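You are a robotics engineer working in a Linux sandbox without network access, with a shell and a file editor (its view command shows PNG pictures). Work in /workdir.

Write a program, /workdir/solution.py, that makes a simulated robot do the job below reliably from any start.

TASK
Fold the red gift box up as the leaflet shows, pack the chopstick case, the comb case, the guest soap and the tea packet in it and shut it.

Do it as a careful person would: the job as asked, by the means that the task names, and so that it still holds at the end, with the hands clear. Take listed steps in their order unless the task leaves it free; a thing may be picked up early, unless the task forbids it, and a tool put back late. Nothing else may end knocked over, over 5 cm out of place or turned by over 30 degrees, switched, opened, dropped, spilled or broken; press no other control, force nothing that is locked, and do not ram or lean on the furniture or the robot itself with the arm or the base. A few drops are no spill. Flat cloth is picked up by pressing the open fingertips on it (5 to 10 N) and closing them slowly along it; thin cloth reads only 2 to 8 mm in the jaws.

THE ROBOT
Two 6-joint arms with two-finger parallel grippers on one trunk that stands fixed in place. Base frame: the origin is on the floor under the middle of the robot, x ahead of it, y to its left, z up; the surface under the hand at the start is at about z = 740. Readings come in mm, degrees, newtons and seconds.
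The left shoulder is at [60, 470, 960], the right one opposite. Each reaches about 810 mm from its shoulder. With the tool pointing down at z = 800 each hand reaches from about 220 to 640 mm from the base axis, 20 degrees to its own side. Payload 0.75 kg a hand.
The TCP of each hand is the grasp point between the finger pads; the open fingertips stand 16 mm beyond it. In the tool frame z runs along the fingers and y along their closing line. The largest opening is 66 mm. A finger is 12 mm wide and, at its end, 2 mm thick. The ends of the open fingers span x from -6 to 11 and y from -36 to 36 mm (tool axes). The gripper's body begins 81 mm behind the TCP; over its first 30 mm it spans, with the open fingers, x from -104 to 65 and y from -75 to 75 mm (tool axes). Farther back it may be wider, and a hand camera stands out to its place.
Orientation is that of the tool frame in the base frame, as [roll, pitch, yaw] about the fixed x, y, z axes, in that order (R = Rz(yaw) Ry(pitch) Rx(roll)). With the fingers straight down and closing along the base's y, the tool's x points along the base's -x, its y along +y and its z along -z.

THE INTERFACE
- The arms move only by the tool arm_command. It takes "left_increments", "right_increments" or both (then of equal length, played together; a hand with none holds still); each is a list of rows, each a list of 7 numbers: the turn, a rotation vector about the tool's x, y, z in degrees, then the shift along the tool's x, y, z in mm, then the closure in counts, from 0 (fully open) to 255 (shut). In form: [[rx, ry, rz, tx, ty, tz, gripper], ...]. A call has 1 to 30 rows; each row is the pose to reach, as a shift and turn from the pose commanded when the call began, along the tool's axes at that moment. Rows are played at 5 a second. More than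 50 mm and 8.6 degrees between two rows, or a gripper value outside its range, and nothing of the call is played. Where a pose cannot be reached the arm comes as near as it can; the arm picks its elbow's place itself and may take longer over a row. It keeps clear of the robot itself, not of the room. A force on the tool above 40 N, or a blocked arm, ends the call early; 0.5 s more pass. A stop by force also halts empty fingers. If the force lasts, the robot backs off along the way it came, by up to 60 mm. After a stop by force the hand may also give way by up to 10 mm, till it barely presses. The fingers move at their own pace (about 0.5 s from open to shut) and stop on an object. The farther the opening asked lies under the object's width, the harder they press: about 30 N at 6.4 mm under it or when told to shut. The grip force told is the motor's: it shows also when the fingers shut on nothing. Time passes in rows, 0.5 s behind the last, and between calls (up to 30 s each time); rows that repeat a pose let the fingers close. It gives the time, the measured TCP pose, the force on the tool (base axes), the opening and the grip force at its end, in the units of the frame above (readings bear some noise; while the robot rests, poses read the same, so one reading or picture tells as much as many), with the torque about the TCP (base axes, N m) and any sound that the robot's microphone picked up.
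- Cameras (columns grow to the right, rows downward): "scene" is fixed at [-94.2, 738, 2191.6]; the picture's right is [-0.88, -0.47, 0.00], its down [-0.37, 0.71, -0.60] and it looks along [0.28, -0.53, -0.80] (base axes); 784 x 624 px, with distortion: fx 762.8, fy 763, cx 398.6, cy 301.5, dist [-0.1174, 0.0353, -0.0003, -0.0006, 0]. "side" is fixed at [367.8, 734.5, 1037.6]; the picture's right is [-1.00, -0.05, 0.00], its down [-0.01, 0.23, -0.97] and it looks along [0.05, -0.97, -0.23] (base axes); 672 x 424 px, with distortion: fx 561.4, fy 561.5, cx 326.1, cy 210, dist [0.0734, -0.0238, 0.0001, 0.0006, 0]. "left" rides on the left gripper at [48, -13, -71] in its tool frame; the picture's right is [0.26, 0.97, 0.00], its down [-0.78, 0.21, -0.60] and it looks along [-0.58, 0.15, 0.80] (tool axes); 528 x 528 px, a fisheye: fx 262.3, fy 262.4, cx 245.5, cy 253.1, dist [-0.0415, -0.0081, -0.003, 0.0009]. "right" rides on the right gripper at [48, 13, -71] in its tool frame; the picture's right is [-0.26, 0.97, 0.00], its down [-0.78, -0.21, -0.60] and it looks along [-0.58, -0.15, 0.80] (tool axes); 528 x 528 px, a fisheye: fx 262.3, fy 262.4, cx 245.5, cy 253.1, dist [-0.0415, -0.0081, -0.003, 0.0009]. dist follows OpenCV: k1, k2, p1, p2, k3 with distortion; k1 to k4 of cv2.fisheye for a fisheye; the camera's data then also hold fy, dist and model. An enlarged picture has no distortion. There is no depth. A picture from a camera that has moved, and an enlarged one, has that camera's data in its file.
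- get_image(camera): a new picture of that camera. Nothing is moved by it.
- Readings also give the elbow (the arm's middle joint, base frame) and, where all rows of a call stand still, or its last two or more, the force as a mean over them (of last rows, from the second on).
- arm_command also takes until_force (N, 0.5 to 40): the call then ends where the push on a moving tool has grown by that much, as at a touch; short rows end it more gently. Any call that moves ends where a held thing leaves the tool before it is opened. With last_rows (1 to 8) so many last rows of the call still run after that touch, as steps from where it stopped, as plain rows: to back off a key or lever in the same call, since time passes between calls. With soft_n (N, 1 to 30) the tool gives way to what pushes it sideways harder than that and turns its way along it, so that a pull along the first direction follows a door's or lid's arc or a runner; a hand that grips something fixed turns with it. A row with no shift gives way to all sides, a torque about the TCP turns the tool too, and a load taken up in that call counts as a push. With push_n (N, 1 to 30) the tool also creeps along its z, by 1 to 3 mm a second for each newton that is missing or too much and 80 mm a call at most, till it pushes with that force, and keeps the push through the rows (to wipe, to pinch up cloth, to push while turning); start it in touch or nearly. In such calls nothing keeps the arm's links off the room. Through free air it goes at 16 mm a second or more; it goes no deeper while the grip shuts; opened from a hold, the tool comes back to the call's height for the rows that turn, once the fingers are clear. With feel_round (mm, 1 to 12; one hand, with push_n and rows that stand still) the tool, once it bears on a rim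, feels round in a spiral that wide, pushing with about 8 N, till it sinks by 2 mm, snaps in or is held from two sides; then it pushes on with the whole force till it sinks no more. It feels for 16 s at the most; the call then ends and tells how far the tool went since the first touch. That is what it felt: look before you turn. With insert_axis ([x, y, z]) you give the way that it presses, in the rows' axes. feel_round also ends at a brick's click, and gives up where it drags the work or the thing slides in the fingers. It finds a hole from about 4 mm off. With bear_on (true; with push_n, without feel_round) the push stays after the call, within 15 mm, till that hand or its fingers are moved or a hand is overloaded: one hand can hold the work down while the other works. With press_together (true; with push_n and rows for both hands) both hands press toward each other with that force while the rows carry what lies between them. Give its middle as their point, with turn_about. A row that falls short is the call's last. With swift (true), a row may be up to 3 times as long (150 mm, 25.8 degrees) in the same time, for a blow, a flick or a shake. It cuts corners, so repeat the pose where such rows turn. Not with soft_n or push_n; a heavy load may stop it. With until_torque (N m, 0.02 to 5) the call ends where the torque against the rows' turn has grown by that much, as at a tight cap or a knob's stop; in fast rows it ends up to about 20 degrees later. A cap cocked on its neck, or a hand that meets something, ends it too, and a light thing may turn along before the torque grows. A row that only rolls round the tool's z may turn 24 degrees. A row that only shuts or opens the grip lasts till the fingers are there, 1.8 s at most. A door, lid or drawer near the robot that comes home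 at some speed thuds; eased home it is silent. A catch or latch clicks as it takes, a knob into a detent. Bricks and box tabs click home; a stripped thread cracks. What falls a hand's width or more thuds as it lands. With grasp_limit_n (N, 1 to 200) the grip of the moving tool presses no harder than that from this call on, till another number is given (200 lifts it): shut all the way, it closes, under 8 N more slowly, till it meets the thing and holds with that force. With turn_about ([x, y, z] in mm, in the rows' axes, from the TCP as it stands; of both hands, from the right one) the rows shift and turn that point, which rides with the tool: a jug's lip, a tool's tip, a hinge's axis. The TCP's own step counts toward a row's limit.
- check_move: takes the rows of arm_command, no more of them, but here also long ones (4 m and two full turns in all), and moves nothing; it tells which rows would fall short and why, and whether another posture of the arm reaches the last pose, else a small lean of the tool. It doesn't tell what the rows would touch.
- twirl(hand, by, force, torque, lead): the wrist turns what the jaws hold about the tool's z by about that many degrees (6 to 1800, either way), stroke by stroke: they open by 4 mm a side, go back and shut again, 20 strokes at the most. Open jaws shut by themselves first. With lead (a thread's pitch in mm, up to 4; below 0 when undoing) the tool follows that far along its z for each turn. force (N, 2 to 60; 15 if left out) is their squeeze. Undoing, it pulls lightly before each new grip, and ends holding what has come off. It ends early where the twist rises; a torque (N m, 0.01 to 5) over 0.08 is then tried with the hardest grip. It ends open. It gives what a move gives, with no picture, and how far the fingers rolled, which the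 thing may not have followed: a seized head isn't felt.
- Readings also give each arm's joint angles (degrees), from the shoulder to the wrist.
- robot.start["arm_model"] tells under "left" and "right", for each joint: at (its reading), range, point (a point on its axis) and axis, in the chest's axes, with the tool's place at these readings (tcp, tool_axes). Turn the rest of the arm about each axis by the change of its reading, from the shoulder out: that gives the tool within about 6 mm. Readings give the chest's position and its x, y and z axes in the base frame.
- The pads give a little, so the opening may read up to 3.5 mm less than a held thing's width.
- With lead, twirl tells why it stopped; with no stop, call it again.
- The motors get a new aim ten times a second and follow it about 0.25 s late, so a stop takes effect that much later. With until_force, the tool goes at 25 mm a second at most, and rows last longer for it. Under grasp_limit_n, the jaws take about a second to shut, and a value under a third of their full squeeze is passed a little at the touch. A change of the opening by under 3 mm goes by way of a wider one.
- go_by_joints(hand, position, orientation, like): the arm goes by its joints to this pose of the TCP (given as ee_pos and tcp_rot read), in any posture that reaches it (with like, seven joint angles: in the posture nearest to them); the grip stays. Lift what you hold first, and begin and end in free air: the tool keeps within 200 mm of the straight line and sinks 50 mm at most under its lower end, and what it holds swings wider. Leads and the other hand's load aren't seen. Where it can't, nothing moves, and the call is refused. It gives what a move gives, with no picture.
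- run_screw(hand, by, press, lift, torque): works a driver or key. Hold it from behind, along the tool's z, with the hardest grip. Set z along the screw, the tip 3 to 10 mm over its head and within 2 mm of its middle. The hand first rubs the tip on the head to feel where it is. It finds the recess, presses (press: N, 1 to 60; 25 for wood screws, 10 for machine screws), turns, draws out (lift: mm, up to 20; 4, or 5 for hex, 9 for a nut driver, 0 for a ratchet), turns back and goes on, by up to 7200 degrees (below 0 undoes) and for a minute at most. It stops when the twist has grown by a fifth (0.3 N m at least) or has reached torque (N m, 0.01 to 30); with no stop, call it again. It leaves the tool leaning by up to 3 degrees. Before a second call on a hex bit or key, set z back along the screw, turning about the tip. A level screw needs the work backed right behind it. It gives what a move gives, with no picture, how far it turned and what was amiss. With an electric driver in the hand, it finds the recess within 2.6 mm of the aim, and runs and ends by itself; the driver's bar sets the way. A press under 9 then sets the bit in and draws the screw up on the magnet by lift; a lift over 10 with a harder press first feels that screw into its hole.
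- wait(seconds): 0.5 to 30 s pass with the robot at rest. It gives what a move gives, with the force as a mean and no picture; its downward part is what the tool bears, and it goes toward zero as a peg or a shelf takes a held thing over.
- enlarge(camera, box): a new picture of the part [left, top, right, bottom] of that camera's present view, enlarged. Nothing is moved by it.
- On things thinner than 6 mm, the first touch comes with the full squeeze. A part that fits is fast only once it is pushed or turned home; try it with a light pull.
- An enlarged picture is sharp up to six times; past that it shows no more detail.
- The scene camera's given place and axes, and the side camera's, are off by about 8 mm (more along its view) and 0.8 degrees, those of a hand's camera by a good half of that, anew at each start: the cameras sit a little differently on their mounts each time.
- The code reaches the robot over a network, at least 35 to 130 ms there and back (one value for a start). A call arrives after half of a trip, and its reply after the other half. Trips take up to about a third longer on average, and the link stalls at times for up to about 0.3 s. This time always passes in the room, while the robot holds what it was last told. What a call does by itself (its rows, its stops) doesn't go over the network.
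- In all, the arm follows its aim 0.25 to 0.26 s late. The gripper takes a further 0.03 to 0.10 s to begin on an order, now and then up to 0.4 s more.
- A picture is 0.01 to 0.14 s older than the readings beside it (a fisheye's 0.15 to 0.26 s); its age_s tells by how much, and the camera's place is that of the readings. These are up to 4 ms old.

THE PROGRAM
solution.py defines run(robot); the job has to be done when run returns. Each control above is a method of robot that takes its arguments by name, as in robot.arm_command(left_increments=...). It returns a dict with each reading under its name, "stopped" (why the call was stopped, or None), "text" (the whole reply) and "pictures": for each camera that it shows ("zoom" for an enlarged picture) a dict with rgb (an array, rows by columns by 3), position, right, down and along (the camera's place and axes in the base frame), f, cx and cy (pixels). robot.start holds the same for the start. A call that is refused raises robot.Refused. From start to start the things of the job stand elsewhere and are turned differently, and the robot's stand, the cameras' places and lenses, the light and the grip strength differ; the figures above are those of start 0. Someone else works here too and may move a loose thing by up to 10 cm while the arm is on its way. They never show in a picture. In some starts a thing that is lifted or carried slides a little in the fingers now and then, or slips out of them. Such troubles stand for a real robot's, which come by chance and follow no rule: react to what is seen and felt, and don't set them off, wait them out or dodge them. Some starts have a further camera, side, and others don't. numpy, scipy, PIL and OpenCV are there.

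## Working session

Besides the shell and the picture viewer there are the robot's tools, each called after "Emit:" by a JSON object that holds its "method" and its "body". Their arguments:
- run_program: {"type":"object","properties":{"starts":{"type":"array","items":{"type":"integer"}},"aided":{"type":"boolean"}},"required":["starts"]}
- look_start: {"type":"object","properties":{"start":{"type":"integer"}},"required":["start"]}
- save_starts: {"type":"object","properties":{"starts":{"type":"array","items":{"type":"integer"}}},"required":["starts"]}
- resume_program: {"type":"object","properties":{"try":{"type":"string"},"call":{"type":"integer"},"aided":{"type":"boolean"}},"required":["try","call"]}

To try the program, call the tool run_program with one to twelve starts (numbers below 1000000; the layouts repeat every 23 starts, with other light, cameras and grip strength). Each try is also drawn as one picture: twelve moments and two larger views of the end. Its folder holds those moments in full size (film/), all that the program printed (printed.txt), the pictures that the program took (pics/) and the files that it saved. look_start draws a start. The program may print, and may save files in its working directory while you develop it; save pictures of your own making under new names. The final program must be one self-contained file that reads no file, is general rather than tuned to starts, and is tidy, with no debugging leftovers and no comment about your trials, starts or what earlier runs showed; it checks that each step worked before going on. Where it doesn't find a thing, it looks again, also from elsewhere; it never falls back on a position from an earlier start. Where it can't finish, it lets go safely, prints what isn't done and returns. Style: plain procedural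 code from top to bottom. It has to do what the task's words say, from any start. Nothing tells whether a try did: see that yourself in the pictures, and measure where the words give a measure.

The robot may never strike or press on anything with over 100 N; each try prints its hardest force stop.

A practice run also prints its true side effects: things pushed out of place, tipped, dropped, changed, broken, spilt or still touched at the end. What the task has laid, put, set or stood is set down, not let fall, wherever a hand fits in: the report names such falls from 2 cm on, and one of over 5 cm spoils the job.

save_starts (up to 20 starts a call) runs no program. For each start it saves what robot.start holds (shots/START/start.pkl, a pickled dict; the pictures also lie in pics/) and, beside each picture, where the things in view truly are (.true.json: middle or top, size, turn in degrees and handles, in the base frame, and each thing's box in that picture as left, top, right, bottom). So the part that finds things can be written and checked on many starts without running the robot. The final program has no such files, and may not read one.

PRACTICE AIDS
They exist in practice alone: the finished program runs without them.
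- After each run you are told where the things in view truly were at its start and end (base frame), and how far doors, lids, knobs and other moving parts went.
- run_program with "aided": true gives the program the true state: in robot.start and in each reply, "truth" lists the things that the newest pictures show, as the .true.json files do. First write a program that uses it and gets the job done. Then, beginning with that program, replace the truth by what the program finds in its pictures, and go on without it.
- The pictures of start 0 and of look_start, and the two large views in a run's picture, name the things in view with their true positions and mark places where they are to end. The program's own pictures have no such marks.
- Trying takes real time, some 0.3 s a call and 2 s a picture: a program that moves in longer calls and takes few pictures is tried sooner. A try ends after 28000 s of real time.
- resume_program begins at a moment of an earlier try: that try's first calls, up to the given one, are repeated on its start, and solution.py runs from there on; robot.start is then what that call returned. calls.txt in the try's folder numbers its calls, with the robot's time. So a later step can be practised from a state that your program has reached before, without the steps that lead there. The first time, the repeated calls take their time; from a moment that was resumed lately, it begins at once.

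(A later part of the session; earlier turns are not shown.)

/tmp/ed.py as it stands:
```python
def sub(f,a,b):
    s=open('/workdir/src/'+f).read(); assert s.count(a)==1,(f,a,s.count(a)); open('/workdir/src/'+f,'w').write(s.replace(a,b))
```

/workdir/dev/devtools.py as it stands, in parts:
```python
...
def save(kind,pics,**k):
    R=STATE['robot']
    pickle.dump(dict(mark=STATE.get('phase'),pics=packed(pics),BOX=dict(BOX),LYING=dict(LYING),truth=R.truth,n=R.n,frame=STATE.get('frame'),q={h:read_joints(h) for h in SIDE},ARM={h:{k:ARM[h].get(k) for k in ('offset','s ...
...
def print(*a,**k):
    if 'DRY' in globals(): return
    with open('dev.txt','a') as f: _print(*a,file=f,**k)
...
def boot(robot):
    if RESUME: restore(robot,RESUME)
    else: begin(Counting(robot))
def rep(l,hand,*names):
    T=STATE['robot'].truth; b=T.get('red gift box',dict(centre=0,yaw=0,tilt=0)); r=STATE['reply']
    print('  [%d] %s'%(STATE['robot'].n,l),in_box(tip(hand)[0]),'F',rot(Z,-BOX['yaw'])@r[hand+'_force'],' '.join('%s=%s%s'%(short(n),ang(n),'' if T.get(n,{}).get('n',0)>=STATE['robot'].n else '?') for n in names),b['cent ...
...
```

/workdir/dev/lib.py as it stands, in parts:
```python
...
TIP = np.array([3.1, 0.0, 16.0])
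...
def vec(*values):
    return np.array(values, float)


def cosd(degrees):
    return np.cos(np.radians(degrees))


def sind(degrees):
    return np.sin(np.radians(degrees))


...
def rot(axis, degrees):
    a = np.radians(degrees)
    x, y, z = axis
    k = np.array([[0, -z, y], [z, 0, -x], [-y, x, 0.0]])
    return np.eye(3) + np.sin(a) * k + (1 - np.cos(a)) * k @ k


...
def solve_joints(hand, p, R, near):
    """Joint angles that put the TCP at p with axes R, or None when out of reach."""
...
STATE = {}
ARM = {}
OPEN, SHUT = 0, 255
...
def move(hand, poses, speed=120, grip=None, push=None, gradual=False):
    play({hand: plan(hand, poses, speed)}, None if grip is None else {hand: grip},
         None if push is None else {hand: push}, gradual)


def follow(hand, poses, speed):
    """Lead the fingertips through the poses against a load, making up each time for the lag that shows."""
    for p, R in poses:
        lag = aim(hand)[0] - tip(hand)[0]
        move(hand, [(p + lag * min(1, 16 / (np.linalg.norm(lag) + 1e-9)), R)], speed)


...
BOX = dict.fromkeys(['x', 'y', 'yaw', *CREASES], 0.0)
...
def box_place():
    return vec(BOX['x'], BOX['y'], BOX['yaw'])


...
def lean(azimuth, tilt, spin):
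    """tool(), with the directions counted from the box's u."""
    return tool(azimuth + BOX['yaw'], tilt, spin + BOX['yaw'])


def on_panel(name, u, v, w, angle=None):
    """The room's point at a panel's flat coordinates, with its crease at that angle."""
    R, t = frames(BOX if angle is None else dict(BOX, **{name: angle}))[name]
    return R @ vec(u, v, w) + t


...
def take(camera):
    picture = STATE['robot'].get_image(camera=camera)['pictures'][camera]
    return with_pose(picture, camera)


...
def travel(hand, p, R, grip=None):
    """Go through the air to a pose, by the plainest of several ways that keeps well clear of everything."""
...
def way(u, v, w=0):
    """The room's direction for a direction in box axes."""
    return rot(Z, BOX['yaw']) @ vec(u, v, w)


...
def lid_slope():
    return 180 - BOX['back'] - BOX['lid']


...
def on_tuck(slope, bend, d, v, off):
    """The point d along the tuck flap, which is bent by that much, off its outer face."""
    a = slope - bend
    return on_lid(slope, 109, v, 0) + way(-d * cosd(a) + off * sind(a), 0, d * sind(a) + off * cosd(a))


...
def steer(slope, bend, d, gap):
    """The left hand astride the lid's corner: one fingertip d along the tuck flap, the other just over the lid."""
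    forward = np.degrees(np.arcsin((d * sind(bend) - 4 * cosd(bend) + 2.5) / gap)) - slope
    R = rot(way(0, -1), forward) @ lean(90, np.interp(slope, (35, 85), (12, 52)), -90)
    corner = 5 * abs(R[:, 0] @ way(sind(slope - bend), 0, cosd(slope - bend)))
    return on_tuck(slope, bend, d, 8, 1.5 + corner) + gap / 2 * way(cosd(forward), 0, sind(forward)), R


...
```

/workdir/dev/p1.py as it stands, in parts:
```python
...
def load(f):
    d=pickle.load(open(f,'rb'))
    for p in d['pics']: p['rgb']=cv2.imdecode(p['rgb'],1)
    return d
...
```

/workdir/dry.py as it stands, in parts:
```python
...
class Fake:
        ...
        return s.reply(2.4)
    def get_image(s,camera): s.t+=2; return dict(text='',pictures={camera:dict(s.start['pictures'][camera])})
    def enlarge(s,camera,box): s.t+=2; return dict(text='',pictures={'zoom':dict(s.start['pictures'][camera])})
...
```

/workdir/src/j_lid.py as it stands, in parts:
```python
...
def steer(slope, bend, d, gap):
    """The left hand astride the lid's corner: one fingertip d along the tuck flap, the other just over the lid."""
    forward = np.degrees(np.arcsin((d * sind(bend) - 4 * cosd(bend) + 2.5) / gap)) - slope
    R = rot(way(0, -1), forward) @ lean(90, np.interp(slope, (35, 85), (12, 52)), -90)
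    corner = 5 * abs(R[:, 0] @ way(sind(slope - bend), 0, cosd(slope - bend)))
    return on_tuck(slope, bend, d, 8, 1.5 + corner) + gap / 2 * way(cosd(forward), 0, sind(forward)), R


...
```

```bash
cd /workdir; cat dev/v2.py; cat dev/y2.py; sed -n '1,/^def follow/p' src/b_arm.py; grep -n "LIMITS" -A3 src/a_kin.py | head -30
```

```text
from p1 import *
for hand in SIDE:
  for t in (27,31,33,35):
    Q=[]
    for r in sorted(glob.glob('/workdir/runs/06[456]_*')):
        try: d=pickle.load(open(r+'/cp_lock_%s_side.pkl'%hand,'rb'))
        except: continue
        ARM.update(d['ARM']); BOX.update(d['BOX']); BOX['y']+=3*(hand=='right')
        for ang in (90,99):
            x,z,_,_=behind_outer(ang)
            for st in ((x,z,t,66),(x-2,50,t,50)):
                p,R=flap_pose(hand,*st,180); a=ARM[hand]
                q=solve_joints(hand,p-R@TIP-a['shift'],R,vec(0,0,90,0,60,0)); Q.append(q-a['offset'])
    print(hand,t,np.min(Q,0),np.max(Q,0))
def run(robot):
    import traceback
    boot(robot)
    try:
        for step in JOB:
            if phase(step.__name__): step()
        _print('DONE', round(STATE['reply']['clock']),'cpu',round(time.process_time()))
    except Exception as e:
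        if 'DRY' in globals(): raise
        print(traceback.format_exc()); _print('FAILED in', STATE['phase'], STATE['robot'].n, repr(e)[:200])
        dump('failed')


# ---------------------------------------------------------------- moving the arms

STATE = {}
ARM = {}
OPEN, SHUT = 0, 255
GIVE = vec(0.15, 0.16, 0.13, 0.6, 0.35, 1.0)


def counts(gap):
    """The gripper's closure for an opening in mm."""
    return int(round(255 * (1 - gap / 66)))


def begin(robot):
    STATE.update(robot=robot, reply=robot.start, clicks=0, carrying=None)
    STATE['scene error'] = np.zeros(6)
    for hand in SIDE:
        ARM[hand] = dict(offset=np.zeros(6), shift=np.zeros(3), mount=np.zeros(6), grip=OPEN,
                         band=vec(0.15, 0.82, 0.45, 0.27, 0.28, 0.3), sag=vec(0, 0.16, 0.11, 0.3, 0.3, 0),
                         heading=np.zeros(6), push=np.zeros(3), rests=[], adrift=False)
        ARM[hand]['aim'] = ARM[hand]['sent'] = read_joints(hand)


def read_joints(hand):
    reply, s = STATE['reply'], -SIDE[hand]
    coarse = np.array(reply[hand + '_joint angles'], float)[[0, 1, 3, 4, 5, 6]] * vec(s, 1, 1, s, 1, s)
    R = Rotation.from_euler('xyz', reply[hand + '_tcp_rot'], degrees=True).as_matrix()
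    fine = solve_joints(hand, np.array(reply[hand + '_ee_pos'], float), R, coarse)
    return coarse if fine is None else np.clip(fine, coarse - 0.06, coarse + 0.06)


def tip_at(hand, q):
    """True place and axes of the fingertips for the joint readings q."""
    p, R = chain(hand, q + ARM[hand]['offset'])[:2]
    return p + R @ TIP + ARM[hand]['shift'], R


def tip(hand):
    return tip_at(hand, read_joints(hand))


def aim(hand):
    return tip_at(hand, ARM[hand]['aim'])


def joints_for(hand, p, R, near=None):
    """Joint readings at which the fingertips truly have that pose; None if there are none."""
    arm = ARM[hand]
    near = vec(0, 0, 90, 0, 60, 0) if near is None else near + arm['offset']
    q = solve_joints(hand, p - R @ TIP - arm['shift'], R, near)
    if q is None:
        return None
    q = q - arm['offset']
    return q if np.all((q > LIMITS[:, 0] + 2) & (q < LIMITS[:, 1] - 1.5)) else None


def ease(hand, p, R):
    """How far the joints stay from where the arm works badly, in degrees; below zero the pose is no good."""
    q = joints_for(hand, p, R)
    return -99 if q is None else min(q[2] - 35, q[4] - 22, 122 - q[4], 64 - q[1], 165 - abs(q[5]))


def jump(hand, p, R):
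    """Go by the joints, which also makes the commanded pose known."""
    q = solve_joints(hand, p, R, vec(0, 0, 90, 0, 60, 0))
    angles = Rotation.from_matrix(R).as_euler('xyz', degrees=True)
    STATE['reply'] = STATE['robot'].go_by_joints(hand=hand, position=p.tolist(), orientation=angles.tolist(),
                                                 like=STATE['reply'][hand + '_joint angles'])
    ARM[hand].update(sent=q, aim=read_joints(hand), heading=np.zeros(6), adrift=False)


def regain(hand):
    """In free air, make the commanded pose known again if a stop has changed it."""
    if ARM[hand]['adrift']:
        jump(hand, *chain(hand, ARM[hand]['sent'])[:2])


def plan(hand, poses, speed, count=None):
    """Joint rows along straight pieces through the poses (place, axes), at speed mm/s."""
    q = ARM[hand]['aim']
    p, R = tip_at(hand, q)
    knots, times = [(p, R)], [0.0]
    for p1, R1 in poses:
        R1 = R if R1 is None else R1
        seconds = max(np.linalg.norm(p1 - p) / min(speed, 150),
                      np.linalg.norm(turn_vector(R1 @ R.T)) / min(30, 0.6 * speed))
        p, R = np.asarray(p1, float), R1
        knots.append((p, R))
        times.append(times[-1] + seconds + 1e-6)
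    rows = []
    for t in np.linspace(0, times[-1], (count or int(np.ceil(times[-1] * 5))) + 1)[1:]:
        k = min(np.searchsorted(times, t) - 1, len(times) - 2)
        (p0, R0), (p1, R1) = knots[k], knots[k + 1]
        s = (t - times[k]) / (times[k + 1] - times[k])
        q = joints_for(hand, p0 + s * (p1 - p0), turn(s * turn_vector(R1 @ R0.T)) @ R0, q)
        if q is None:
            raise Failed('the %s hand cannot reach %s' % (hand, np.round(p1)))
        rows.append(q)
    return rows


def split_long_rows(commands):
    result = {hand: [] for hand in commands}
    last = {hand: np.r_[ARM[hand]['sent'], rows[0][6]] for hand, rows in commands.items()}
    for row in zip(*commands.values()):
        pieces = 1
        for hand, q in zip(commands, row):
            (p0, R0), (p1, R1) = chain(hand, last[hand][:6])[:2], chain(hand, q[:6])[:2]
            size = max(np.linalg.norm(p1 - p0) / 46, np.linalg.norm(turn_vector(R1 @ R0.T)) / 8)
            pieces = max(pieces, int(np.ceil(size)))
        for hand, q in zip(commands, row):
            result[hand].extend(np.linspace(last[hand], q, pieces + 1)[1:])
            last[hand] = q
    return result


def closures(start, end, count):
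    """Closures for count rows, in even steps that are large enough for the fingers to take directly."""
    steps = int(np.clip(abs(end - start) // 13, 1, count))
    return start + (end - start) * np.ceil(np.linspace(0, steps, count + 1)[1:] - 1e-6) / steps


def play(rows, grips=None, pushes=None, gradual=False, **options):
    """Play joint rows {hand: rows}, each joint led by its friction and held up against its sag."""
    count = max(len(r) for r in rows.values())
    commands = {}
    for hand, qs in rows.items():
        arm, commands[hand] = ARM[hand], []
        grip = (grips or {}).get(hand, arm['grip'])
        jaws, arm['grip'] = closures(arm['grip'] if gradual else grip, grip, count), grip
        forces = np.linspace(arm['push'], (pushes or {}).get(hand, arm['push']), count + 1)[1:]
        for q, arm['push'], jaw in zip(list(qs) + [qs[-1]] * (count - len(qs)), forces, jaws):
            p, R, points, axes = chain(hand, q)
            load = np.cross(axes, p + R @ TIP - points) @ arm['push'] / 1000
            arm['heading'] = np.clip(arm['heading'] + (q - arm['aim']) / 0.04, -1, 1)
            arm['aim'] = q
            lead = arm['heading'] * arm['band'] - arm['sag'] * gravity_torque(hand, q) + GIVE * load
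            commands[hand].append(np.r_[q + lead, jaw])
    send(commands, **options)


def send(commands, **options):
    """Send rows of joint angles and closures {hand: rows} as the robot's increments."""
    commands = split_long_rows(commands)
    for first in range(0, len(next(iter(commands.values()))), 30):
        increments = {}
        for hand, rows in commands.items():
            p0, R0 = chain(hand, ARM[hand]['sent'])[:2]
            increments[hand + '_increments'] = []
            for row in rows[first:first + 30]:
                p, R = chain(hand, row[:6])[:2]
                increments[hand + '_increments'].append(
                    [*turn_vector(R0.T @ R).tolist(), *(R0.T @ (p - p0)).tolist(), int(round(row[6]))])
                ARM[hand]['sent'] = row[:6]
        reply = STATE['reply'] = STATE['robot'].arm_command(**increments, **options)
        STATE['clicks'] += sum(line.count('click') for line in reply['text'].splitlines() if 'heard' in line)
        if reply['stopped']:
            go_on(commands, first, reply['stopped'])
            return


def go_on(commands, first, reason):
    """A stop resets both hands' commands. Card slipping from the jaws is no reason not to play the remaining rows."""
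    wanted = {hand: np.r_[ARM[hand]['sent'], ARM[hand]['grip']] for hand in SIDE}
    for hand in SIDE:
        q = read_joints(hand)
        ARM[hand].update(sent=q - ARM[hand]['sag'] * gravity_torque(hand, q), adrift=True)
    row = re.search(r'row (\d+)', reason)
    if 'left the tool' not in reason or not row or STATE['carrying']:
        for hand in commands:
            ARM[hand].update(aim=read_joints(hand), heading=np.zeros(6), push=np.zeros(3))
        raise Stopped(reason)
    rest_of = {hand: rows[min(first + int(row[1]), len(rows) - 1):] for hand, rows in commands.items()}
    count = len(next(iter(rest_of.values())))
    send({hand: rest_of.get(hand, [wanted[hand]] * count) for hand in SIDE})


def move(hand, poses, speed=120, grip=None, push=None, gradual=False):
    play({hand: plan(hand, poses, speed)}, None if grip is None else {hand: grip},
         None if push is None else {hand: push}, gradual)


def follow(hand, poses, speed):
19:LIMITS = np.array([[-175, 175], [-104, 70], [2, 178], [-175, 175], [-105, 126], [-175, 175.0]])
20-
21-
22-class Failed(Exception):
```

```bash
cd /workdir; cat src/h_fold.py
```

```text
# ---------------------------------------------------------------- folding the tray

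def flap_pose(hand, x, z, tilt, gap, spin=0, u=-8):
    """The hand leaned outward, its outer fingertip x inside the side's crease and z over the table."""
    s = SIDE[hand]
    return at(u, s * (100.5 - x), z) + gap / 2 * way(0, -s * cosd(tilt), sind(tilt)), lean(90 * s, tilt, spin)


def trace(hand, steps, speed, spin=0, u=-8, force=None):
    """Lead the outer fingertip through the steps (x, z, tilt, gap), with a force (inward, downward)."""
    for x, z, tilt, gap in steps:
        move(hand, [flap_pose(hand, x, z, tilt, gap, spin, u)], speed, counts(gap),
             None if force is None else way(0, -SIDE[hand] * force[0], -force[1]), gradual=True)
        repf('%d %d' % (x, z), hand)  #dev


def round_knee(angle, radius, tilt, gap):
    """The step that has the fingertip on the inner wall while that swings about the slightly raised outer wall's end."""
    return -56.5 - radius * cosd(angle) - sind(angle), 9 + radius * sind(angle) - 1.5 * cosd(angle), tilt, gap


def shape_flap(hand, outer, top, inner):
    BOX.update({hand + ' outer': outer, hand + ' top': top, hand + ' inner': inner})


def lift_flap(hand):
    """Stroke the side flap's edge off the table, hook under it and bend the inner wall up, so that it stays raised."""
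    travel(hand, *flap_pose(hand, -140, 50, 3, 66), OPEN)
    for tilt, reach, force in ((3, -115.3, (8, 4)), (28, -113.3, (4, 2))):
        level = 1.3 * (tilt > 3)
        move(hand, [flap_pose(hand, -127, 8 + level, tilt, 66, 0, -2)])
        trace(hand, [(-125, level - 2, tilt, 66)], 30, u=-2)
        trace(hand, [(reach, level - 1.5, tilt, 66)], 15, force=force)
        if tilt == 3:
            trace(hand, [(reach, 6, tilt, 66)], 15, force=(8, 0))
            trace(hand, [(-126, 6, tilt, 66)], 30, force=(0, 0))
    for step, force in (((-113, 8, 24, 66), 3), ((-112, 18, 16, 66), 3), ((-109, 29, 8, 66), 2), ((-102, 39, 0, 66), 1),
                        ((-93, 47, -4, 66), 0), ((-82, 54, -6, 60), 0), ((-70, 58, -4, 50), 0)):
        shape_flap(hand, 8, step[1], 0)  #dev
        trace(hand, [step], 30, force=(force, 0))
    trace(hand, [round_knee(75, 47, 4, 40), round_knee(95, 44, 8, 36)], 30)
    shape_flap(hand, 2, 32, 10)
    trace(hand, [round_knee(60, 44, 8, 50), (-120, 34, 8, 66), (-125, 70, 8, 66)], 60)


def hook_flap(hand, spin):
    """Get a fingertip behind the raised inner wall and push that up."""
    travel(hand, *flap_pose(hand, -126, 70, 10, 66, spin), OPEN)
    trace(hand, [(-124, 10, 10, 66), (-112, 13, 10, 66), (-102, 26, 10, 66)], 60, spin)
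    shape_flap(hand, 2, 75, 10)
    trace(hand, [round_knee(50, 44, 10, 56), round_knee(70, 44, 10, 44)], 45, spin)


def crease_wall(name):
    """Pin the front or back wall and tip the blank by its right inner wall, so that the pinned wall keeps a slope."""
    end, before, most, pin = {'front': (-1, 20, 50, (-102, 25, lean(84, 30, -90))),
                              'back': (1, 29, 74, (104, 70, lean(92, 33, 5)))}[name]
    p, R, crease = at(0, -160, 21), rot(way(0, -end), before) @ lean(-90, 0, 0), at(56 * end, 0, CARD / 2)
    free = 0.535 * (most - 8.5)

    def tip_through(first, last):
        turns = [rot(way(0, end), angle) for angle in np.linspace(first, last, 6)[1:]]
        move('right', [(crease + Q @ (p - crease), Q @ R) for Q in turns], 50)
        rep('tip %d' % last, 'right', name, 'right outer', 'right top', 'right inner')  #dev

    hook_flap('right', 0)
    trace('right', [round_knee(90, 40, 2, 24), (-63.5, 21, 0, 10)], 40, u=0)
    mark('crease ' + name)  #dev
    move('right', [(p, R)], 60)
    set_grip('right', SHUT)
    let_go('left')
    press({'left': pin}, 14)
    tip_through(0, most)
    rest(2)
    tip_through(most, free)
    let_go('left', height=30)
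    move('left', [(aim('left')[0] + way(0, 130, 90), None)])
    tip_through(free, 0)
    BOX[name] = free
    press({'left': (0, 158, lean(88, 40, -90))}, 22, OPEN)
    set_grip('right', counts(30))
    move('right', [(p + way(-15 * end, -25, 30), None), (p + way(-30 * end, -30, 75), None)], 60)
    shape_flap('right', 2, 32, 10)


def raise_back_wall():
    """Take the lid's side between the open jaws and swing it far over, so that the back wall stays upright."""
    def fork(angle, off=-12, skew=25, dip=2, r=112):
        return on_wall(1, angle, r, -84, off), rot(way(0, -1), angle) @ lean(skew - 90, 90 - dip, skew + 180)

    p, R = fork(BOX['back'], -13, np.interp(BOX['back'], (35, 62), (15, 25)), 7)
    travel('right', p + way(0, -70, 40), R, OPEN)
    move('right', [(p + way(0, -70, 0), R)])
    move('right', [(p, R)], 60)
    set_grip('right', 160)
    steps = ((45, -12, 20), (62,), (80,), (98,), (115, -12, 28, 0), (135, -12, 30, -5, 118), (151, -12, 32, -12, 122))
    move('right', [fork(*step) for step in steps if step[0] > BOX['back']], 60)
    rep('over', 'right', 'back', 'lid')  #dev
    rest(30)
    move('right', [fork(130, skew=30, dip=-3), fork(105, dip=0), fork(82, 0)], 60)
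    BOX['back'] = 84
    withdraw('right', 85, grip=80)


def raise_front_wall():
    """Hook one finger under the front wall's edge and fold it far over, so that it stays upright."""
    def hook(angle, depth, gap):
        R = lean(180, 16, 90)
        p = on_wall(-1, angle, 56.6, -30, 0.75) + depth * R[:, 2] if angle < 70 \
            else on_wall(-1, angle, 56.6 - depth, -30, 0.75)
        return p + gap / 2 * way(cosd(16), 0, sind(16)), R

    p, R = hook(BOX['front'], 18, 66)
    travel('right', p + way(-5, 0) - 60 * R[:, 2], R, OPEN)
    move('right', [(p + way(-5, 0), R)], 50)
    move('right', [(p, R)], 20)
    move('right', [hook(angle, depth, 66) for angle, depth in ((30, 16), (45, 13), (70, 10), (90, 10))
                   if angle > BOX['front']], 40)
    set_grip('right', 60)
    move('right', [hook(angle, 10, 50) for angle in (110, 130, 150)], 40)
    rep('over', 'right', 'front')  #dev
    rest(30)
    move('right', [hook(angle, 10, 50) for angle in (125, 100, 72)], 60)
    BOX['front'] = 85
    move('right', [(aim('right')[0] + 60 * Z, None)])


def hold_inside():
    """Press on the floor with the right hand, whose flank then keeps the front wall from tipping in."""
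    R = lean(-90, 0, 180)
    travel('right', at(-25, -70, 90), R, 60)
    move('right', [(at(-25, -70, 30), R)])
    press({'right': (-34, -70, R)}, 20, 60)


def free_front_wall():
    """Press on the floor farther in, so that the front wall can stand quite upright."""
    let_go('right', height=12)
    press({'right': (-22, -70, lean(-90, 0, 180))}, 20, 60)


def fold_ear(hand, wall):
    """Push the ear far round with the shut fingertips, so that it keeps a right angle."""
    s, end, name = SIDE[hand], 1 if wall == 'back' else -1, '%s %s ear' % (hand, wall)
    mark(name)  #dev
    angles = (0, 15, 40, 80, 110, 135, 150)
    # for each angle: the fingertips' distance from the crease and height on the ear, and the hand's azimuth, tilt and spin
    if name == 'right back ear':
        postures = ((41, 35, 76, 50, 0), (41, 35, 80, 50, -4), (42, 35, 89, 48, -10), (40, 35, 94, 43, -4),
                    (35, 36, 98, 43, 3), (32, 36, 101, 45, 5), (31, 36, 103, 46, 6))
    elif wall == 'back':
        postures = ((41, 25, 76, 52, 0), (41, 24, 80, 52, -4), (42, 23, 88, 51, -12), (40, 19, 91, 49, -8),
                    (35, 17, 96, 50, 0), (32, 17, 100, 51, 5), (31, 17, 102, 51, 6))
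    else:
        postures = ((40, 20, 165, 24, 0), (40, 20, 160, 22, -5), (40, 18, 145, 19, -40), (40, 16, 120, 18, -100),
                    (40, 14, 90, 21, -150), (40, 14, 75, 24, -170), (40, 14, 65, 24, -175))

    def pose(angle, off):
        radius, height, azimuth, tilt, spin = (np.interp(angle, angles, column) for column in zip(*postures))
        return on_panel(name, end * (56 + height), s * (98.5 + radius), -off, angle), lean(s * azimuth, tilt, s * spin)

    p, R = pose(BOX[name], 14)
    travel(hand, p + way(0, 25 * s, 55), R, SHUT)
    move(hand, [(p, R)], 80)
    path = [pose(angle, 6) for angle in angles[:-1] if angle > BOX[name] + 10] + [pose(150, 5)]
    blend(name, 150)  #dev
    move(hand, path, 50)
    blend()  #dev
    rep('over', hand, name, wall)  #dev
    rest(10)
    BOX[name] = 88
    move(hand, [pose(angle, 9) for angle in (135, 110, 80)], 80)
    move(hand, [(aim(hand)[0] + way(0, 15 * s) - 70 * aim(hand)[1][:, 2], None)])
    rep('out', hand, name, wall)  #dev


def right_the_wall(wall):
    """Push a wall, which has given way while its ear was folded, upright again with the left fingertips."""
    start = min(BOX[wall] - 6, 68)
    if wall == 'back':
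        R = lean(90, 50, 0)
        travel('left', on_wall(1, start, 120, 175, 17), R, SHUT)
        move('left', [(on_wall(1, start, 120, 124, 17), R)])
        move('left', [(on_wall(1, angle, 120, 124, 17), R) for angle in (80, 91, 78)], 50)
        move('left', [(on_wall(1, 78, 120, 175, 14), R)])
    else:
        R = lean(160, 22, -30)
        travel('left', on_wall(-1, start, 45, 82, 10) + 60 * Z, R, SHUT)
        move('left', [(on_wall(-1, start, 45, 82, 10), R)])
        move('left', [(on_wall(-1, angle, 45, 82, off), R) for angle, off in ((80, 6), (90, 5), (72, 8))], 50)
        move('left', [(aim('left')[0] + 70 * Z, R)])
    BOX[wall] = 84


def bend_knee(hand):
    """Bend both creases of the wall's top well, and lift the outer wall so that a finger fits under it."""
    def clamp(outer, inner, r=38):
        return flap_pose(hand, -58 * cosd(outer) - r * cosd(inner), 58 * sind(outer) + r * sind(inner) + 2,
                         90 - inner, 0, 180)

    hook_flap(hand, 180)
    trace(hand, [round_knee(90, 42, 12, 40), round_knee(112, 42, 16, 40), (-31, 34, 25, 32), (-27, 26, 28, 24)], 45, 180)
    rest(3)
    trace(hand, [(-34, 38, 22, 32), round_knee(92, 34, 4, 20)], 50, 180)
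    move(hand, [clamp(3, 88)], 30, SHUT, gradual=True)
    repf('shut', hand)  #dev
    move(hand, [clamp(15, 92), clamp(30, 98), clamp(52, 100), clamp(22, 98)], 40)
    set_grip(hand, OPEN)
    shape_flap(hand, 18, 67, 10)
    dump('knee', hand)  #dev


def behind_outer(angle):
    """The step that has the fingertip behind the outer wall at that angle."""
    radius, tilt = np.interp(angle, (50, 78), (47, 51.5)), np.interp(angle, (50, 78), (27, 31))
    return -radius * cosd(angle) - sind(angle), radius * sind(angle) - cosd(angle), tilt, 66


def straddle(hand):
    """Bring the open jaws down over a side wall that stands half up."""
    outer = BOX[hand + ' outer']
    p, R = flap_pose(hand, -57.2 * cosd(outer) - 4, max(5, 57.2 * sind(outer) - 13), 16, 66, 180)
    travel(hand, p - 70 * R[:, 2], R, OPEN)
    move(hand, [(p, R)], 40)


def roll_side(hand):
    """Stand the outer wall up with one finger and roll the inner wall down with the other, till its tabs click."""
    mark('under')  #dev
    start = BOX[hand + ' outer']
    if start < 28:
        trace(hand, [(-70, 7, 20, 66), (-54, 7, 22, 66)], 50, 180)
    if hand == 'right':
        # the left hand, which holds the box by a wall, gives way to the push
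        BOX['y'] += 3
    for angle in (35, 50, 65, 78):
        if angle > start:
            shape_flap(hand, angle, 72, 10); mark('outer')  #dev
            trace(hand, [behind_outer(angle)], 40, 180)
    for angle in (90, 95, 99):
        x, z, tilt, gap = behind_outer(angle)
        shape_flap(hand, angle, 72, 10); mark('outer')  #dev
        trace(hand, [(x, z, tilt, gap)], 40, 180)
        trace(hand, [(x - 1, 50, tilt, 50)], 20, 180)
        # the jaws stay wider if the inner finger has met the wall's end instead of passing over it
        if STATE['reply'][hand + '_finger_gap'] < 54:
            break
    else:
        return False
    shape_flap(hand, 90, 90, 90)
    mark('roll')  #dev
    STATE['clicks'] = 0
    trace(hand, [(-1, 38, 24, 50), (-1, 27, 15, 42), (-1, 17, 5, 30), (-1, 10, 0, 24)], 20, 180)
    for gap in (5, 3.5, 5.5, 0):
        for z, force in ((19, 0), (10, 12)):
            move(hand, [flap_pose(hand, -2, z, 0, 6, 180)], 8, counts(gap), -force * Z, True)
            repf('%s %s clicks %d' % (gap, z, STATE['clicks']), hand)  #dev
        dry_clicks()  #dev
        if STATE['clicks'] >= 2:
            set_grip(hand, SHUT)
            BOX.update({'%s %s ear' % (hand, wall): 90 for wall in ('front', 'back')})
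            return True
        move(hand, [flap_pose(hand, -1, 10, 0, 16, 180)], 20, counts(16), np.zeros(3))
    return False


def carry_box(hand, place):
    """Draw the box over the table by the side wall that the hand holds."""
    p, R = aim(hand)
    spot, Q = in_box(p), rot(Z, place[2] - BOX['yaw'])
    BOX.update(zip(BOX, place))
    move(hand, [(at(*spot), Q @ R)], 60)
    push(hand, -16 * Z)
```

```bash
cd /workdir/dev; cat > v3.py <<'E'
from p1 import *
C=[]
for r in sorted(glob.glob('/workdir/runs/06[4567]_*')):
    try: C.append((r[14:],pickle.load(open(r+'/cp_close_box.pkl','rb'))))
    except: continue
def q_of(hand,p,R):
    a=ARM[hand]; q=solve_joints(hand,p-R@TIP-a['shift'],R,vec(0,0,90,0,60,0)); return np.full(6,np.nan) if q is None else q-a['offset']
for n,d in C:
    ARM.update(d['ARM']); BOX.update(d['BOX']); st=lid_slope()
    p,R=steer(st,46,25,42)
    P=[(p+way(10,130,30),R),(p+way(12,30,14),R),(p+way(8,0,8),R),(p,R)]+[steer(*s) for s in ((82,58,25,42),(74,74,26,42),(66,88,27,42),(50,105,29,46),(18,105,31,50))]
    Q=np.array([q_of('left',*x) for x in P])
    print(n,box_place().round(0),'%.0f'%st,'q1',Q[:,1].round(0),'q2',Q[:,2].round(0)[1:6],'q4',Q[:,4].round(0)[[2,5,8]])
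E
python3 v3.py
```

```text
064_start85 [347. -41.  -1.] 93 q1 [47. 60. 65. 64. 52. 46. 41. 39. 39.] q2 [46. 37. 42. 58. 64.] q4 [90. 72. 43.]
064_start89 [349. -29.  -1.] 94 q1 [46. 58. 63. 61. 50. 44. 39. 37. 37.] q2 [50. 43. 47. 62. 68.] q4 [89. 70. 40.]
064_start91 [346. -29.  -0.] 92 q1 [45. 57. 61. 60. 50. 44. 39. 37. 37.] q2 [51. 44. 48. 61. 67.] q4 [89. 71. 40.]
065_start81 [350. -24.   0.] 94 q1 [46. 58. 62. 61. 50. 44. 39. 37. 37.] q2 [50. 43. 47. 61. 67.] q4 [90. 71. 41.]
065_start82 [345. -34.  -0.] 92 q1 [44. 56. 61. 59. 50. 44. 39. 38. 37.] q2 [53. 45. 49. 61. 67.] q4 [89. 71. 42.]
065_start83 [351. -31.  -1.] 93 q1 [47. 60. 64. 63. 52. 45. 40. 38. 37.] q2 [48. 39. 44. 59. 65.] q4 [92. 74. 42.]
065_start86 [347. -30.  -0.] 94 q1 [46. 59. 64. 62. 50. 44. 39. 37. 37.] q2 [49. 40. 45. 61. 67.] q4 [90. 71. 41.]
065_start89 [355. -26.  -1.] 95 q1 [48. 61. 65. 64. 51. 45. 40. 38. 37.] q2 [46. 38. 43. 60. 66.] q4 [90. 71. 39.]
065_start90 [351. -32.   0.] 94 q1 [46. 58. 63. 61. 50. 44. 39. 37. 37.] q2 [49. 41. 45. 60. 66.] q4 [89. 71. 41.]
065_start92 [348. -21.  -0.] 94 q1 [46. 57. 61. 60. 49. 43. 38. 36. 36.] q2 [53. 46. 50. 64. 70.] q4 [89. 70. 39.]
065_start94 [349. -27.  -2.] 94 q1 [48. 60. 65. 63. 51. 44. 39. 37. 35.] q2 [45. 36. 41. 58. 65.] q4 [92. 73. 39.]
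065_start95 [351. -27.  -0.] 92 q1 [44. 56. 60. 59. 49. 43. 38. 36. 36.] q2 [54. 47. 51. 63. 69.] q4 [88. 70. 39.]
065_start97 [347. -36.  -0.] 94 q1 [47. 60. 65. 64. 52. 46. 41. 39. 39.] q2 [46. 37. 42. 58. 64.] q4 [93. 74. 45.]
066_start100 [347. -37.  -1.] 93 q1 [47. 59. 64. 63. 52. 45. 40. 39. 38.] q2 [48. 39. 44. 59. 65.] q4 [87. 69. 40.]
066_start101 [343. -38.   3.] 94 q1 [43. 55. 59. 58. 48. 42. 38. 37. 39.] q2 [58. 50. 53. 66. 70.] q4 [84. 65. 43.]
066_start102 [346. -31.  -0.] 94 q1 [47. 59. 63. 62. 51. 44. 39. 38. 38.] q2 [50. 43. 47. 62. 67.] q4 [90. 71. 42.]
066_start81 [345. -27.  -0.] 94 q1 [46. 58. 63. 61. 50. 44. 39. 37. 37.] q2 [50. 42. 47. 61. 67.] q4 [90. 71. 41.]
066_start84 [346. -28.  -0.] 94 q1 [47. 59. 63. 62. 51. 44. 39. 37. 37.] q2 [50. 42. 46. 61. 67.] q4 [90. 72. 41.]
066_start93 [344. -31.   0.] 94 q1 [46. 58. 62. 61. 50. 43. 39. 37. 37.] q2 [51. 44. 48. 63. 68.] q4 [90. 71. 42.]
067_start108 [347. -30.   0.] 94 q1 [46. 58. 62. 61. 50. 44. 39. 37. 37.] q2 [52. 44. 48. 63. 68.] q4 [90. 71. 42.]
067_start111 [331. -35.   8.] 91 q1 [32. 44. 48. 47. 41. 36. 33. 34. 39.] q2 [78. 72. 74. 80. 82.] q4 [77. 58. 48.]
067_start115 [348. -38.   2.] 94 q1 [45. 57. 62. 60. 49. 43. 39. 38. 39.] q2 [53. 45. 49. 63. 68.] q4 [86. 68. 42.]
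067_start117 [339. -22.   4.] 91 q1 [36. 47. 51. 50. 44. 38. 34. 33. 36.] q2 [70. 64. 67. 74. 78.] q4 [82. 65. 42.]
067_start119 [348. -35.   0.] 94 q1 [46. 58. 63. 61. 51. 44. 39. 38. 38.] q2 [51. 43. 47. 61. 67.] q4 [89. 71. 42.]
067_start120 [346. -35.  -1.] 92 q1 [47. 59. 64. 62. 52. 46. 41. 39. 38.] q2 [48. 39. 44. 58. 64.] q4 [93. 75. 44.]
067_start122 [353. -22.  -3.] 94 q1 [51. 64. 69. 67. 53. 46. 40. 38. 36.] q2 [39. 29. 36. 56. 63.] q4 [96. 76. 39.]
067_start126 [354. -22.  -3.] 94 q1 [50. 63. 69. 66. 53. 46. 40. 38. 36.] q2 [40. 30. 37. 56. 63.] q4 [93. 74. 38.]
067_start128 [350. -28.  -2.] 94 q1 [49. 61. 66. 64. 52. 45. 40. 38. 36.] q2 [44. 35. 41. 58. 65.] q4 [93. 74. 40.]
067_start133 [348. -31.  -1.] 94 q1 [49. 62. 67. 65. 53. 46. 41. 39. 38.] q2 [44. 34. 40. 57. 64.] q4 [92. 73. 42.]
067_start137 [348. -35.   1.] 93 q1 [44. 57. 61. 60. 50. 44. 39. 38. 38.] q2 [52. 44. 49. 61. 67.] q4 [87. 70. 42.]
067_start98 [348. -34.   0.] 94 q1 [45. 57. 62. 61. 50. 44. 39. 38. 38.] q2 [52. 45. 49. 63. 68.] q4 [89. 70. 42.]
```

```bash
cd /workdir/dev; cat > v4.py <<'E'
from p1 import *
def q_of(hand,p,R):
    a=ARM[hand]; q=solve_joints(hand,p-R@TIP-a['shift'],R,vec(0,0,90,0,60,0)); return np.full(6,np.nan) if q is None else q-a['offset']
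def steer2(slope, bend, d, gap,tilt,v):
    forward = np.degrees(np.arcsin((d * sind(bend) - 4 * cosd(bend) + 2.5) / gap)) - slope
    R = rot(way(0, -1), forward) @ lean(90, tilt, -90)
    corner = 5 * abs(R[:, 0] @ way(sind(slope - bend), 0, cosd(slope - bend)))
    return on_tuck(slope, bend, d, v, 1.5 + corner) + gap / 2 * way(cosd(forward), 0, sind(forward)), R
d=pickle.load(open('/workdir/runs/067_start122/cp_close_box.pkl','rb'))
ARM.update(d['ARM']); BOX.update(d['BOX']); st=lid_slope()
for tilt in (40,46,52,58,64,70):
  for v in (8,20):
    p,R=steer2(st,46,25,42,tilt,v)
    print(tilt,v,q_of('left',p+way(8,0,8),R).round(0),q_of('left',p+way(4,0,4),R).round(0),q_of('left',*steer2(82,58,25,42,tilt,v)).round(0), R[:,2].round(2))
E
python3 v4.py; cd ..; grep -h "steer" runs/067_start133/dev.txt | cut -c1-190
```

```text
40 8 [nan nan nan nan nan nan] [nan nan nan nan nan nan] [-36.  62.  36. -64.  95.  39.] [-0.8 -0.6 -0.3]
40 20 [nan nan nan nan nan nan] [nan nan nan nan nan nan] [-35.  59.  41. -64.  95.  42.] [-0.8 -0.6 -0.3]
46 8 [nan nan nan nan nan nan] [nan nan nan nan nan nan] [-35.  56.  49. -68.  88.  46.] [-0.7 -0.7 -0.2]
46 20 [nan nan nan nan nan nan] [nan nan nan nan nan nan] [-34.  54.  53. -68.  88.  48.] [-0.7 -0.7 -0.2]
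52 8 [-32.  69.  29. -81.  96.  27.] [-32.  68.  33. -81.  95.  29.] [-34.  52.  59. -73.  82.  52.] [-0.6 -0.8 -0.2]
52 20 [-31.  66.  35. -80.  96.  30.] [-31.  65.  38. -80.  95.  32.] [-33.  50.  62. -73.  82.  54.] [-0.6 -0.8 -0.2]
58 8 [-31.  61.  46. -84.  89.  36.] [-32.  61.  48. -84.  88.  38.] [-34.  49.  68. -79.  77.  59.] [-0.5 -0.8 -0.2]
58 20 [-30.  60.  50. -83.  89.  38.] [-30.  59.  52. -83.  89.  39.] [-33.  47.  70. -79.  78.  60.] [-0.5 -0.8 -0.2]
64 8 [-31.  56.  58. -88.  83.  43.] [-31.  56.  59. -88.  83.  44.] [-34.  46.  75. -86.  73.  65.] [-0.5 -0.9 -0.2]
64 20 [-30.  55.  61. -88.  84.  45.] [-30.  55.  62. -88.  84.  46.] [-33.  45.  77. -86.  74.  67.] [-0.5 -0.9 -0.2]
70 8 [-31.  53.  67. -93.  78.  49.] [-32.  52.  68. -94.  78.  50.] [-34.  45.  81. -94.  71.  72.] [-0.4 -0.9 -0.1]
70 20 [-30.  52.  69. -93.  79.  51.] [-30.  51.  71. -93.  79.  52.] [-33.  44.  83. -93.  72.  73.] [-0.4 -0.9 -0.1]
  [624] steer 94 46 [ 64.1   9.1 166.7] F [ 16.9 -11.6  -5.1] lid=1.1 tuck=49.1 Lwing=87.7 Rwing=87.8 back=85.3 front=85.3? [349.0, -31.0, 741.0] -1.0 0 gap 42.5
  [625] steer 82 58 [ 39.7  11.2 160.1] F [13.2 -8.6 -2.2] lid=13.2 tuck=65.3 Lwing=87.7 Rwing=87.8 back=85.3 front=85.3? [349.0, -31.0, 741.0] -1.0 0 gap 42.6
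  [626] steer 74 74 [ 23.9  10.6 152.3] F [10.5 -8.2 -0.3] lid=21.1 tuck=80.0 Lwing=87.7 Rwing=87.8 back=85.3 front=85.3? [349.0, -31.0, 741.0] -1.0 0 gap 42.6
  [627] steer 66 88 [  9.1   9.3 141.7] F [ 1.2 -2.  -0.6] lid=29.8 tuck=90.3 Lwing=87.7 Rwing=87.8 back=85.4 front=85.3 [349.0, -31.0, 741.0] -1.0 0 gap 42.4
  [628] steer 60 98 [  6.2   8.5 130.4] F [-2.3  1.5  3.3] lid=33.4 tuck=104.3 Lwing=87.7 Rwing=87.7 back=85.8 front=85.3 [349.0, -32.0, 741.0] -1.0 0 gap 44.2
  [632] steer 50 105 [ -7.5   8.  115. ] F [  7.6 -11.3   0.6] lid=45.0 tuck=104.2 Lwing=87.7 Rwing=87.7 back=86.0 front=85.3 [349.0, -32.0, 741.0] -1.0 0 gap 46.4
  [633] steer 40 107 [-12.3   8.1 100.1] F [-6.3 10.4  3.1] lid=53.4 tuck=110.5 Lwing=87.7 Rwing=87.8 back=86.1 front=85.3 [348.0, -32.0, 741.0] -1.0 0 gap 48.1
  [634] steer 30 107 [-18.7   9.6  85.7] F [ 1.3 -3.  -2.9] lid=62.4 tuck=111.4 Lwing=87.8 Rwing=87.9 back=86.3 front=85.3 [347.0, -31.0, 741.0] -1.0 0 gap 50.1
  [635] steer 18 105 [-23.2   9.2  71.1] F [ 1.9 -4.2  2.5] lid=73.5 tuck=110.9 Lwing=87.8 Rwing=88.1 back=86.3 front=85.3 [348.0, -31.0, 741.0] -1.0 0 gap 49.5
```

```bash
cd /workdir; python3 - <<'E'
import pickle
for s in ('067_start111','067_start117','065_start82','065_start90','067_start137'):
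    d=pickle.load(open('runs/%s/cp_fold_left_wing.pkl'%s,'rb')); print(s,list(d['start']['pictures']),d['n'])
exec(open('/tmp/ed.py').read())
sub('src/j_lid.py',"np.interp(slope, (35, 85), (12, 52))","np.interp(slope, (35, 85, 95), (12, 52, 60))")
E
cat /tmp/ed.py; python3 build.py dev/y2.py; python3 dry.py 7 2>&1 | tail -22 | cut -c1-200
```

```text
067_start111 ['scene', 'right', 'left', 'side'] 588
067_start117 ['scene', 'right', 'left', 'side'] 569
065_start82 ['scene', 'right', 'left', 'side'] 546
065_start90 ['scene', 'right', 'left', 'side'] 544
067_start137 ['scene', 'right', 'left', 'side'] 585
def sub(f,a,b):
    s=open('/workdir/src/'+f).read(); assert s.count(a)==1,(f,a,s.count(a)); open('/workdir/src/'+f,'w').write(s.replace(a,b))
roll Lrail/Rrail:8  !! right SPIN 160
fold_right_ears Lrail/Rrail:18
right back ear Rrail/rightinner:4
right front ear   !! right PITCH 26
lock_right_side   !! right SPIN 168
bring_near Rrail/lid:-10 Rrail/rightwing:-10 Rwrist/lid:-17 Rwrist/tuck:-13 Rfish/lid:-22 Rwrist/rightwing:3 Rfish/rightwing:-10
comb case 
chopstick case Lfm/post2:19 Lrail/lid:5
fold_tuck 
fold_left_wing Lrail/board:6
fold_right_wing Lfish/leftwing:3
close_box Lfish/leftwing:3 Lrail/board:17  !! left SH 63
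steer 96   !! left SH 62
steer 82 
steer 74 
steer 66 
steer 60 
steer 50 
steer 40 
steer 30 
steer 18 
press Traceback (most recent call last):
  File "<stdin>", line 5, in <module>
  File "<string>", line 2, in sub
FileNotFoundError: [Errno 2] No such file or directory: '/workdir/src/src/j_lid.py'
```

```bash
cd /workdir; python3 - <<'E'
exec(open('/tmp/ed.py').read())
sub('j_lid.py',"np.interp(slope, (35, 85), (12, 52))","np.interp(slope, (35, 85, 95), (12, 52, 60))")
E
python3 build.py dev/y2.py; python3 dry.py 7 2>&1 | tail -12 | cut -c1-200
cat > dev/z1.py <<'E'
def shot(label):
    r=STATE['robot']; pics=[]
    pics.append(r.enlarge(camera='side',box=[200,130,520,330])['pictures']['zoom'])
    pics.append(take('left')); pics.append(take('right'))
    save('dump',pics,label=label)
    rep(label,'left','left wing','lid','back','left outer','left top','left back ear')
def run(robot):
    boot(robot)
    hand='left'; s,name=1,'left wing'
    def pose(angle, off):
        azimuth = np.interp(angle, (0, 40, 80, 155), (74, 80, 90, 104))
        return on_panel(name, 113 + 54, s * (92.7 + 39), -off, angle), lean(s * azimuth, 62, -90 * s)
    p, R = pose(BOX[name], 16)
    travel(hand, p + way(0, 35 * s, 50), R, SHUT)
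    move(hand, [(p, R)], 80)
    shot('start')
    for angle in (10,25,45,65,85,105):
        follow(hand,[pose(angle,4)],50); shot('a%d'%angle)
E
python3 build.py dev/z1.py /workdir/runs/067_start117/cp_fold_left_wing.pkl
```

```text
fold_right_wing Lfish/leftwing:3
close_box Lfish/leftwing:3 Lrail/board:16
steer 96 
steer 82 
steer 74 
steer 66 
steer 60 
steer 50 
steer 40 
steer 30 
steer 18 
press 
```

Emit:
{"method": "resume_program", "body": {"try": "067_start117", "call": 569, "aided": true}}

```text
start 117: the program ran to its end; ended at 1008 s after 29 calls; force stops 0; side effects: gift box right side is still touched; gift box right inner is still touched; gift box flap is still touched; gift box left dust is still touched; picture: runs/068_start117/film.png
truly, at the start (base frame, mm): red gift box middle [402.0, -102.0, 741.0], turned -127.0 degrees; chopstick case middle [324.0, 193.0, 748.0], turned 54.0 degrees; red gift box inside top [405.0, -105.0, 742.0], turned -127.0 degrees; comb case middle [300.0, -528.0, 748.0], turned -64.0 degrees; guest soap middle [502.0, 108.0, 751.0], turned 73.0 degrees; tea packet middle [413.0, -440.0, 749.0], turned -32.0 degrees; red gift box right lid wing middle [469.0, -295.0, 741.0], turned to 0.0 degrees (shut 90.0, open 0.0); red gift box right back ear middle [394.0, -250.0, 741.0], turned to -0.0 degrees (shut 90.0, open 0.0); red gift box lid middle [536.0, -203.0, 741.0], turned to 0.0 degrees (shut 90.0, open 0.0); red gift box right inner wall middle [287.0, -255.0, 741.0], turned to -0.0 degrees (shut 90.0, open 0.0); red gift box right wall top middle [306.0, -230.0, 741.0], turned to -0.0 degrees (shut 90.0, open 0.0); red gift box tuck flap middle [600.0, -252.0, 741.0], turned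 to 0.0 degrees (shut 90.0, open 0.0); red gift box right outer wall middle [324.0, -206.0, 741.0], turned to -0.0 degrees (shut 90.0, open 0.0); red gift box front wall middle [335.0, -52.0, 741.0], turned to 0.0 degrees (shut 90.0, open 0.0); red gift box back wall middle [470.0, -153.0, 741.0], turned to -0.0 degrees (shut 90.0, open 0.0); red gift box left front ear middle [410.0, 46.0, 741.0], turned to -0.0 degrees (shut 90.0, open 0.0)
truly, at the end (base frame, mm): red gift box middle [340.0, -30.0, 741.0], turned -90.0 degrees; chopstick case middle [326.0, -32.0, 769.0], turned 90.0 degrees; red gift box inside top [344.0, -30.0, 742.0], turned -90.0 degrees; comb case middle [340.0, -34.0, 750.0], turned 4.0 degrees; guest soap middle [340.0, 26.0, 751.0], turned -1.0 degrees; tea packet middle [341.0, -86.0, 751.0], turned 5.0 degrees; red gift box right front ear middle [307.0, -129.0, 770.0], turned to 89.8 degrees (shut 90.0, open 0.0); red gift box left lid wing middle [377.0, 80.0, 852.0], turned to 32.5 degrees (shut 90.0, open 0.0); red gift box right wall top middle [341.0, -128.0, 798.0], turned to 91.6 degrees (shut 90.0, open 0.0); red gift box right inner wall middle [341.0, -126.0, 770.0], turned to 88.9 degrees (shut 90.0, open 0.0); red gift box right outer wall middle [341.0, -131.0, 770.0], turned to 90.2 degrees (shut 90.0, open 0.0); red gift box right back ear middle [373.0, -129.0, 769.0], turned to 89.7 degrees (shut 90.0, open 0.0); red gift box left wall top middle [340.0, 68.0, 798.0], turned to 90.9 degrees (shut 90.0, open 0.0); red gift box left back ear middle [372.0, 68.0, 769.0], turned to 89.5 degrees (shut 90.0, open 0.0); red gift box front wall middle [282.0, -30.0, 769.0], turned to 85.8 degrees (shut 90.0, open 0.0);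 red gift box lid middle [389.0, -30.0, 852.0], turned to 11.0 degrees (shut 90.0, open 0.0)
truly, parts that move: red gift box right lid wing turns from 90 (shut) to 0 (open) degrees: 0 at the start, 0 to 0.5 on the way, 0.3 at the end; red gift box right back ear turns from 90 (shut) to 0 (open) degrees: -0 at the start, -1.2 to 143.3 on the way, 89.7 at the end; red gift box lid turns from 90 (shut) to 0 (open) degrees: 0 at the start, -0.5 to 11 on the way, 11 at the end; red gift box right inner wall turns from 90 (shut) to 0 (open) degrees: -0 at the start, -0 to 102.7 on the way, 88.9 at the end; red gift box right wall top turns from 90 (shut) to 0 (open) degrees: -0 at the start, -0 to 126.7 on the way, 91.6 at the end; red gift box tuck flap turns from 90 (shut) to 0 (open) degrees: 0 at the start, 0 to 111.1 on the way, 51.5 at the end; red gift box right outer wall turns from 90 (shut) to 0 (open) degrees: -0 at the start, -0 to 90.4 on the way, 90.2 at the end; red gift box front wall turns from 90 (shut) to 0 (open) degrees: 0 at the start, 0 to 145.5 on the way, 85.8 at the end
```

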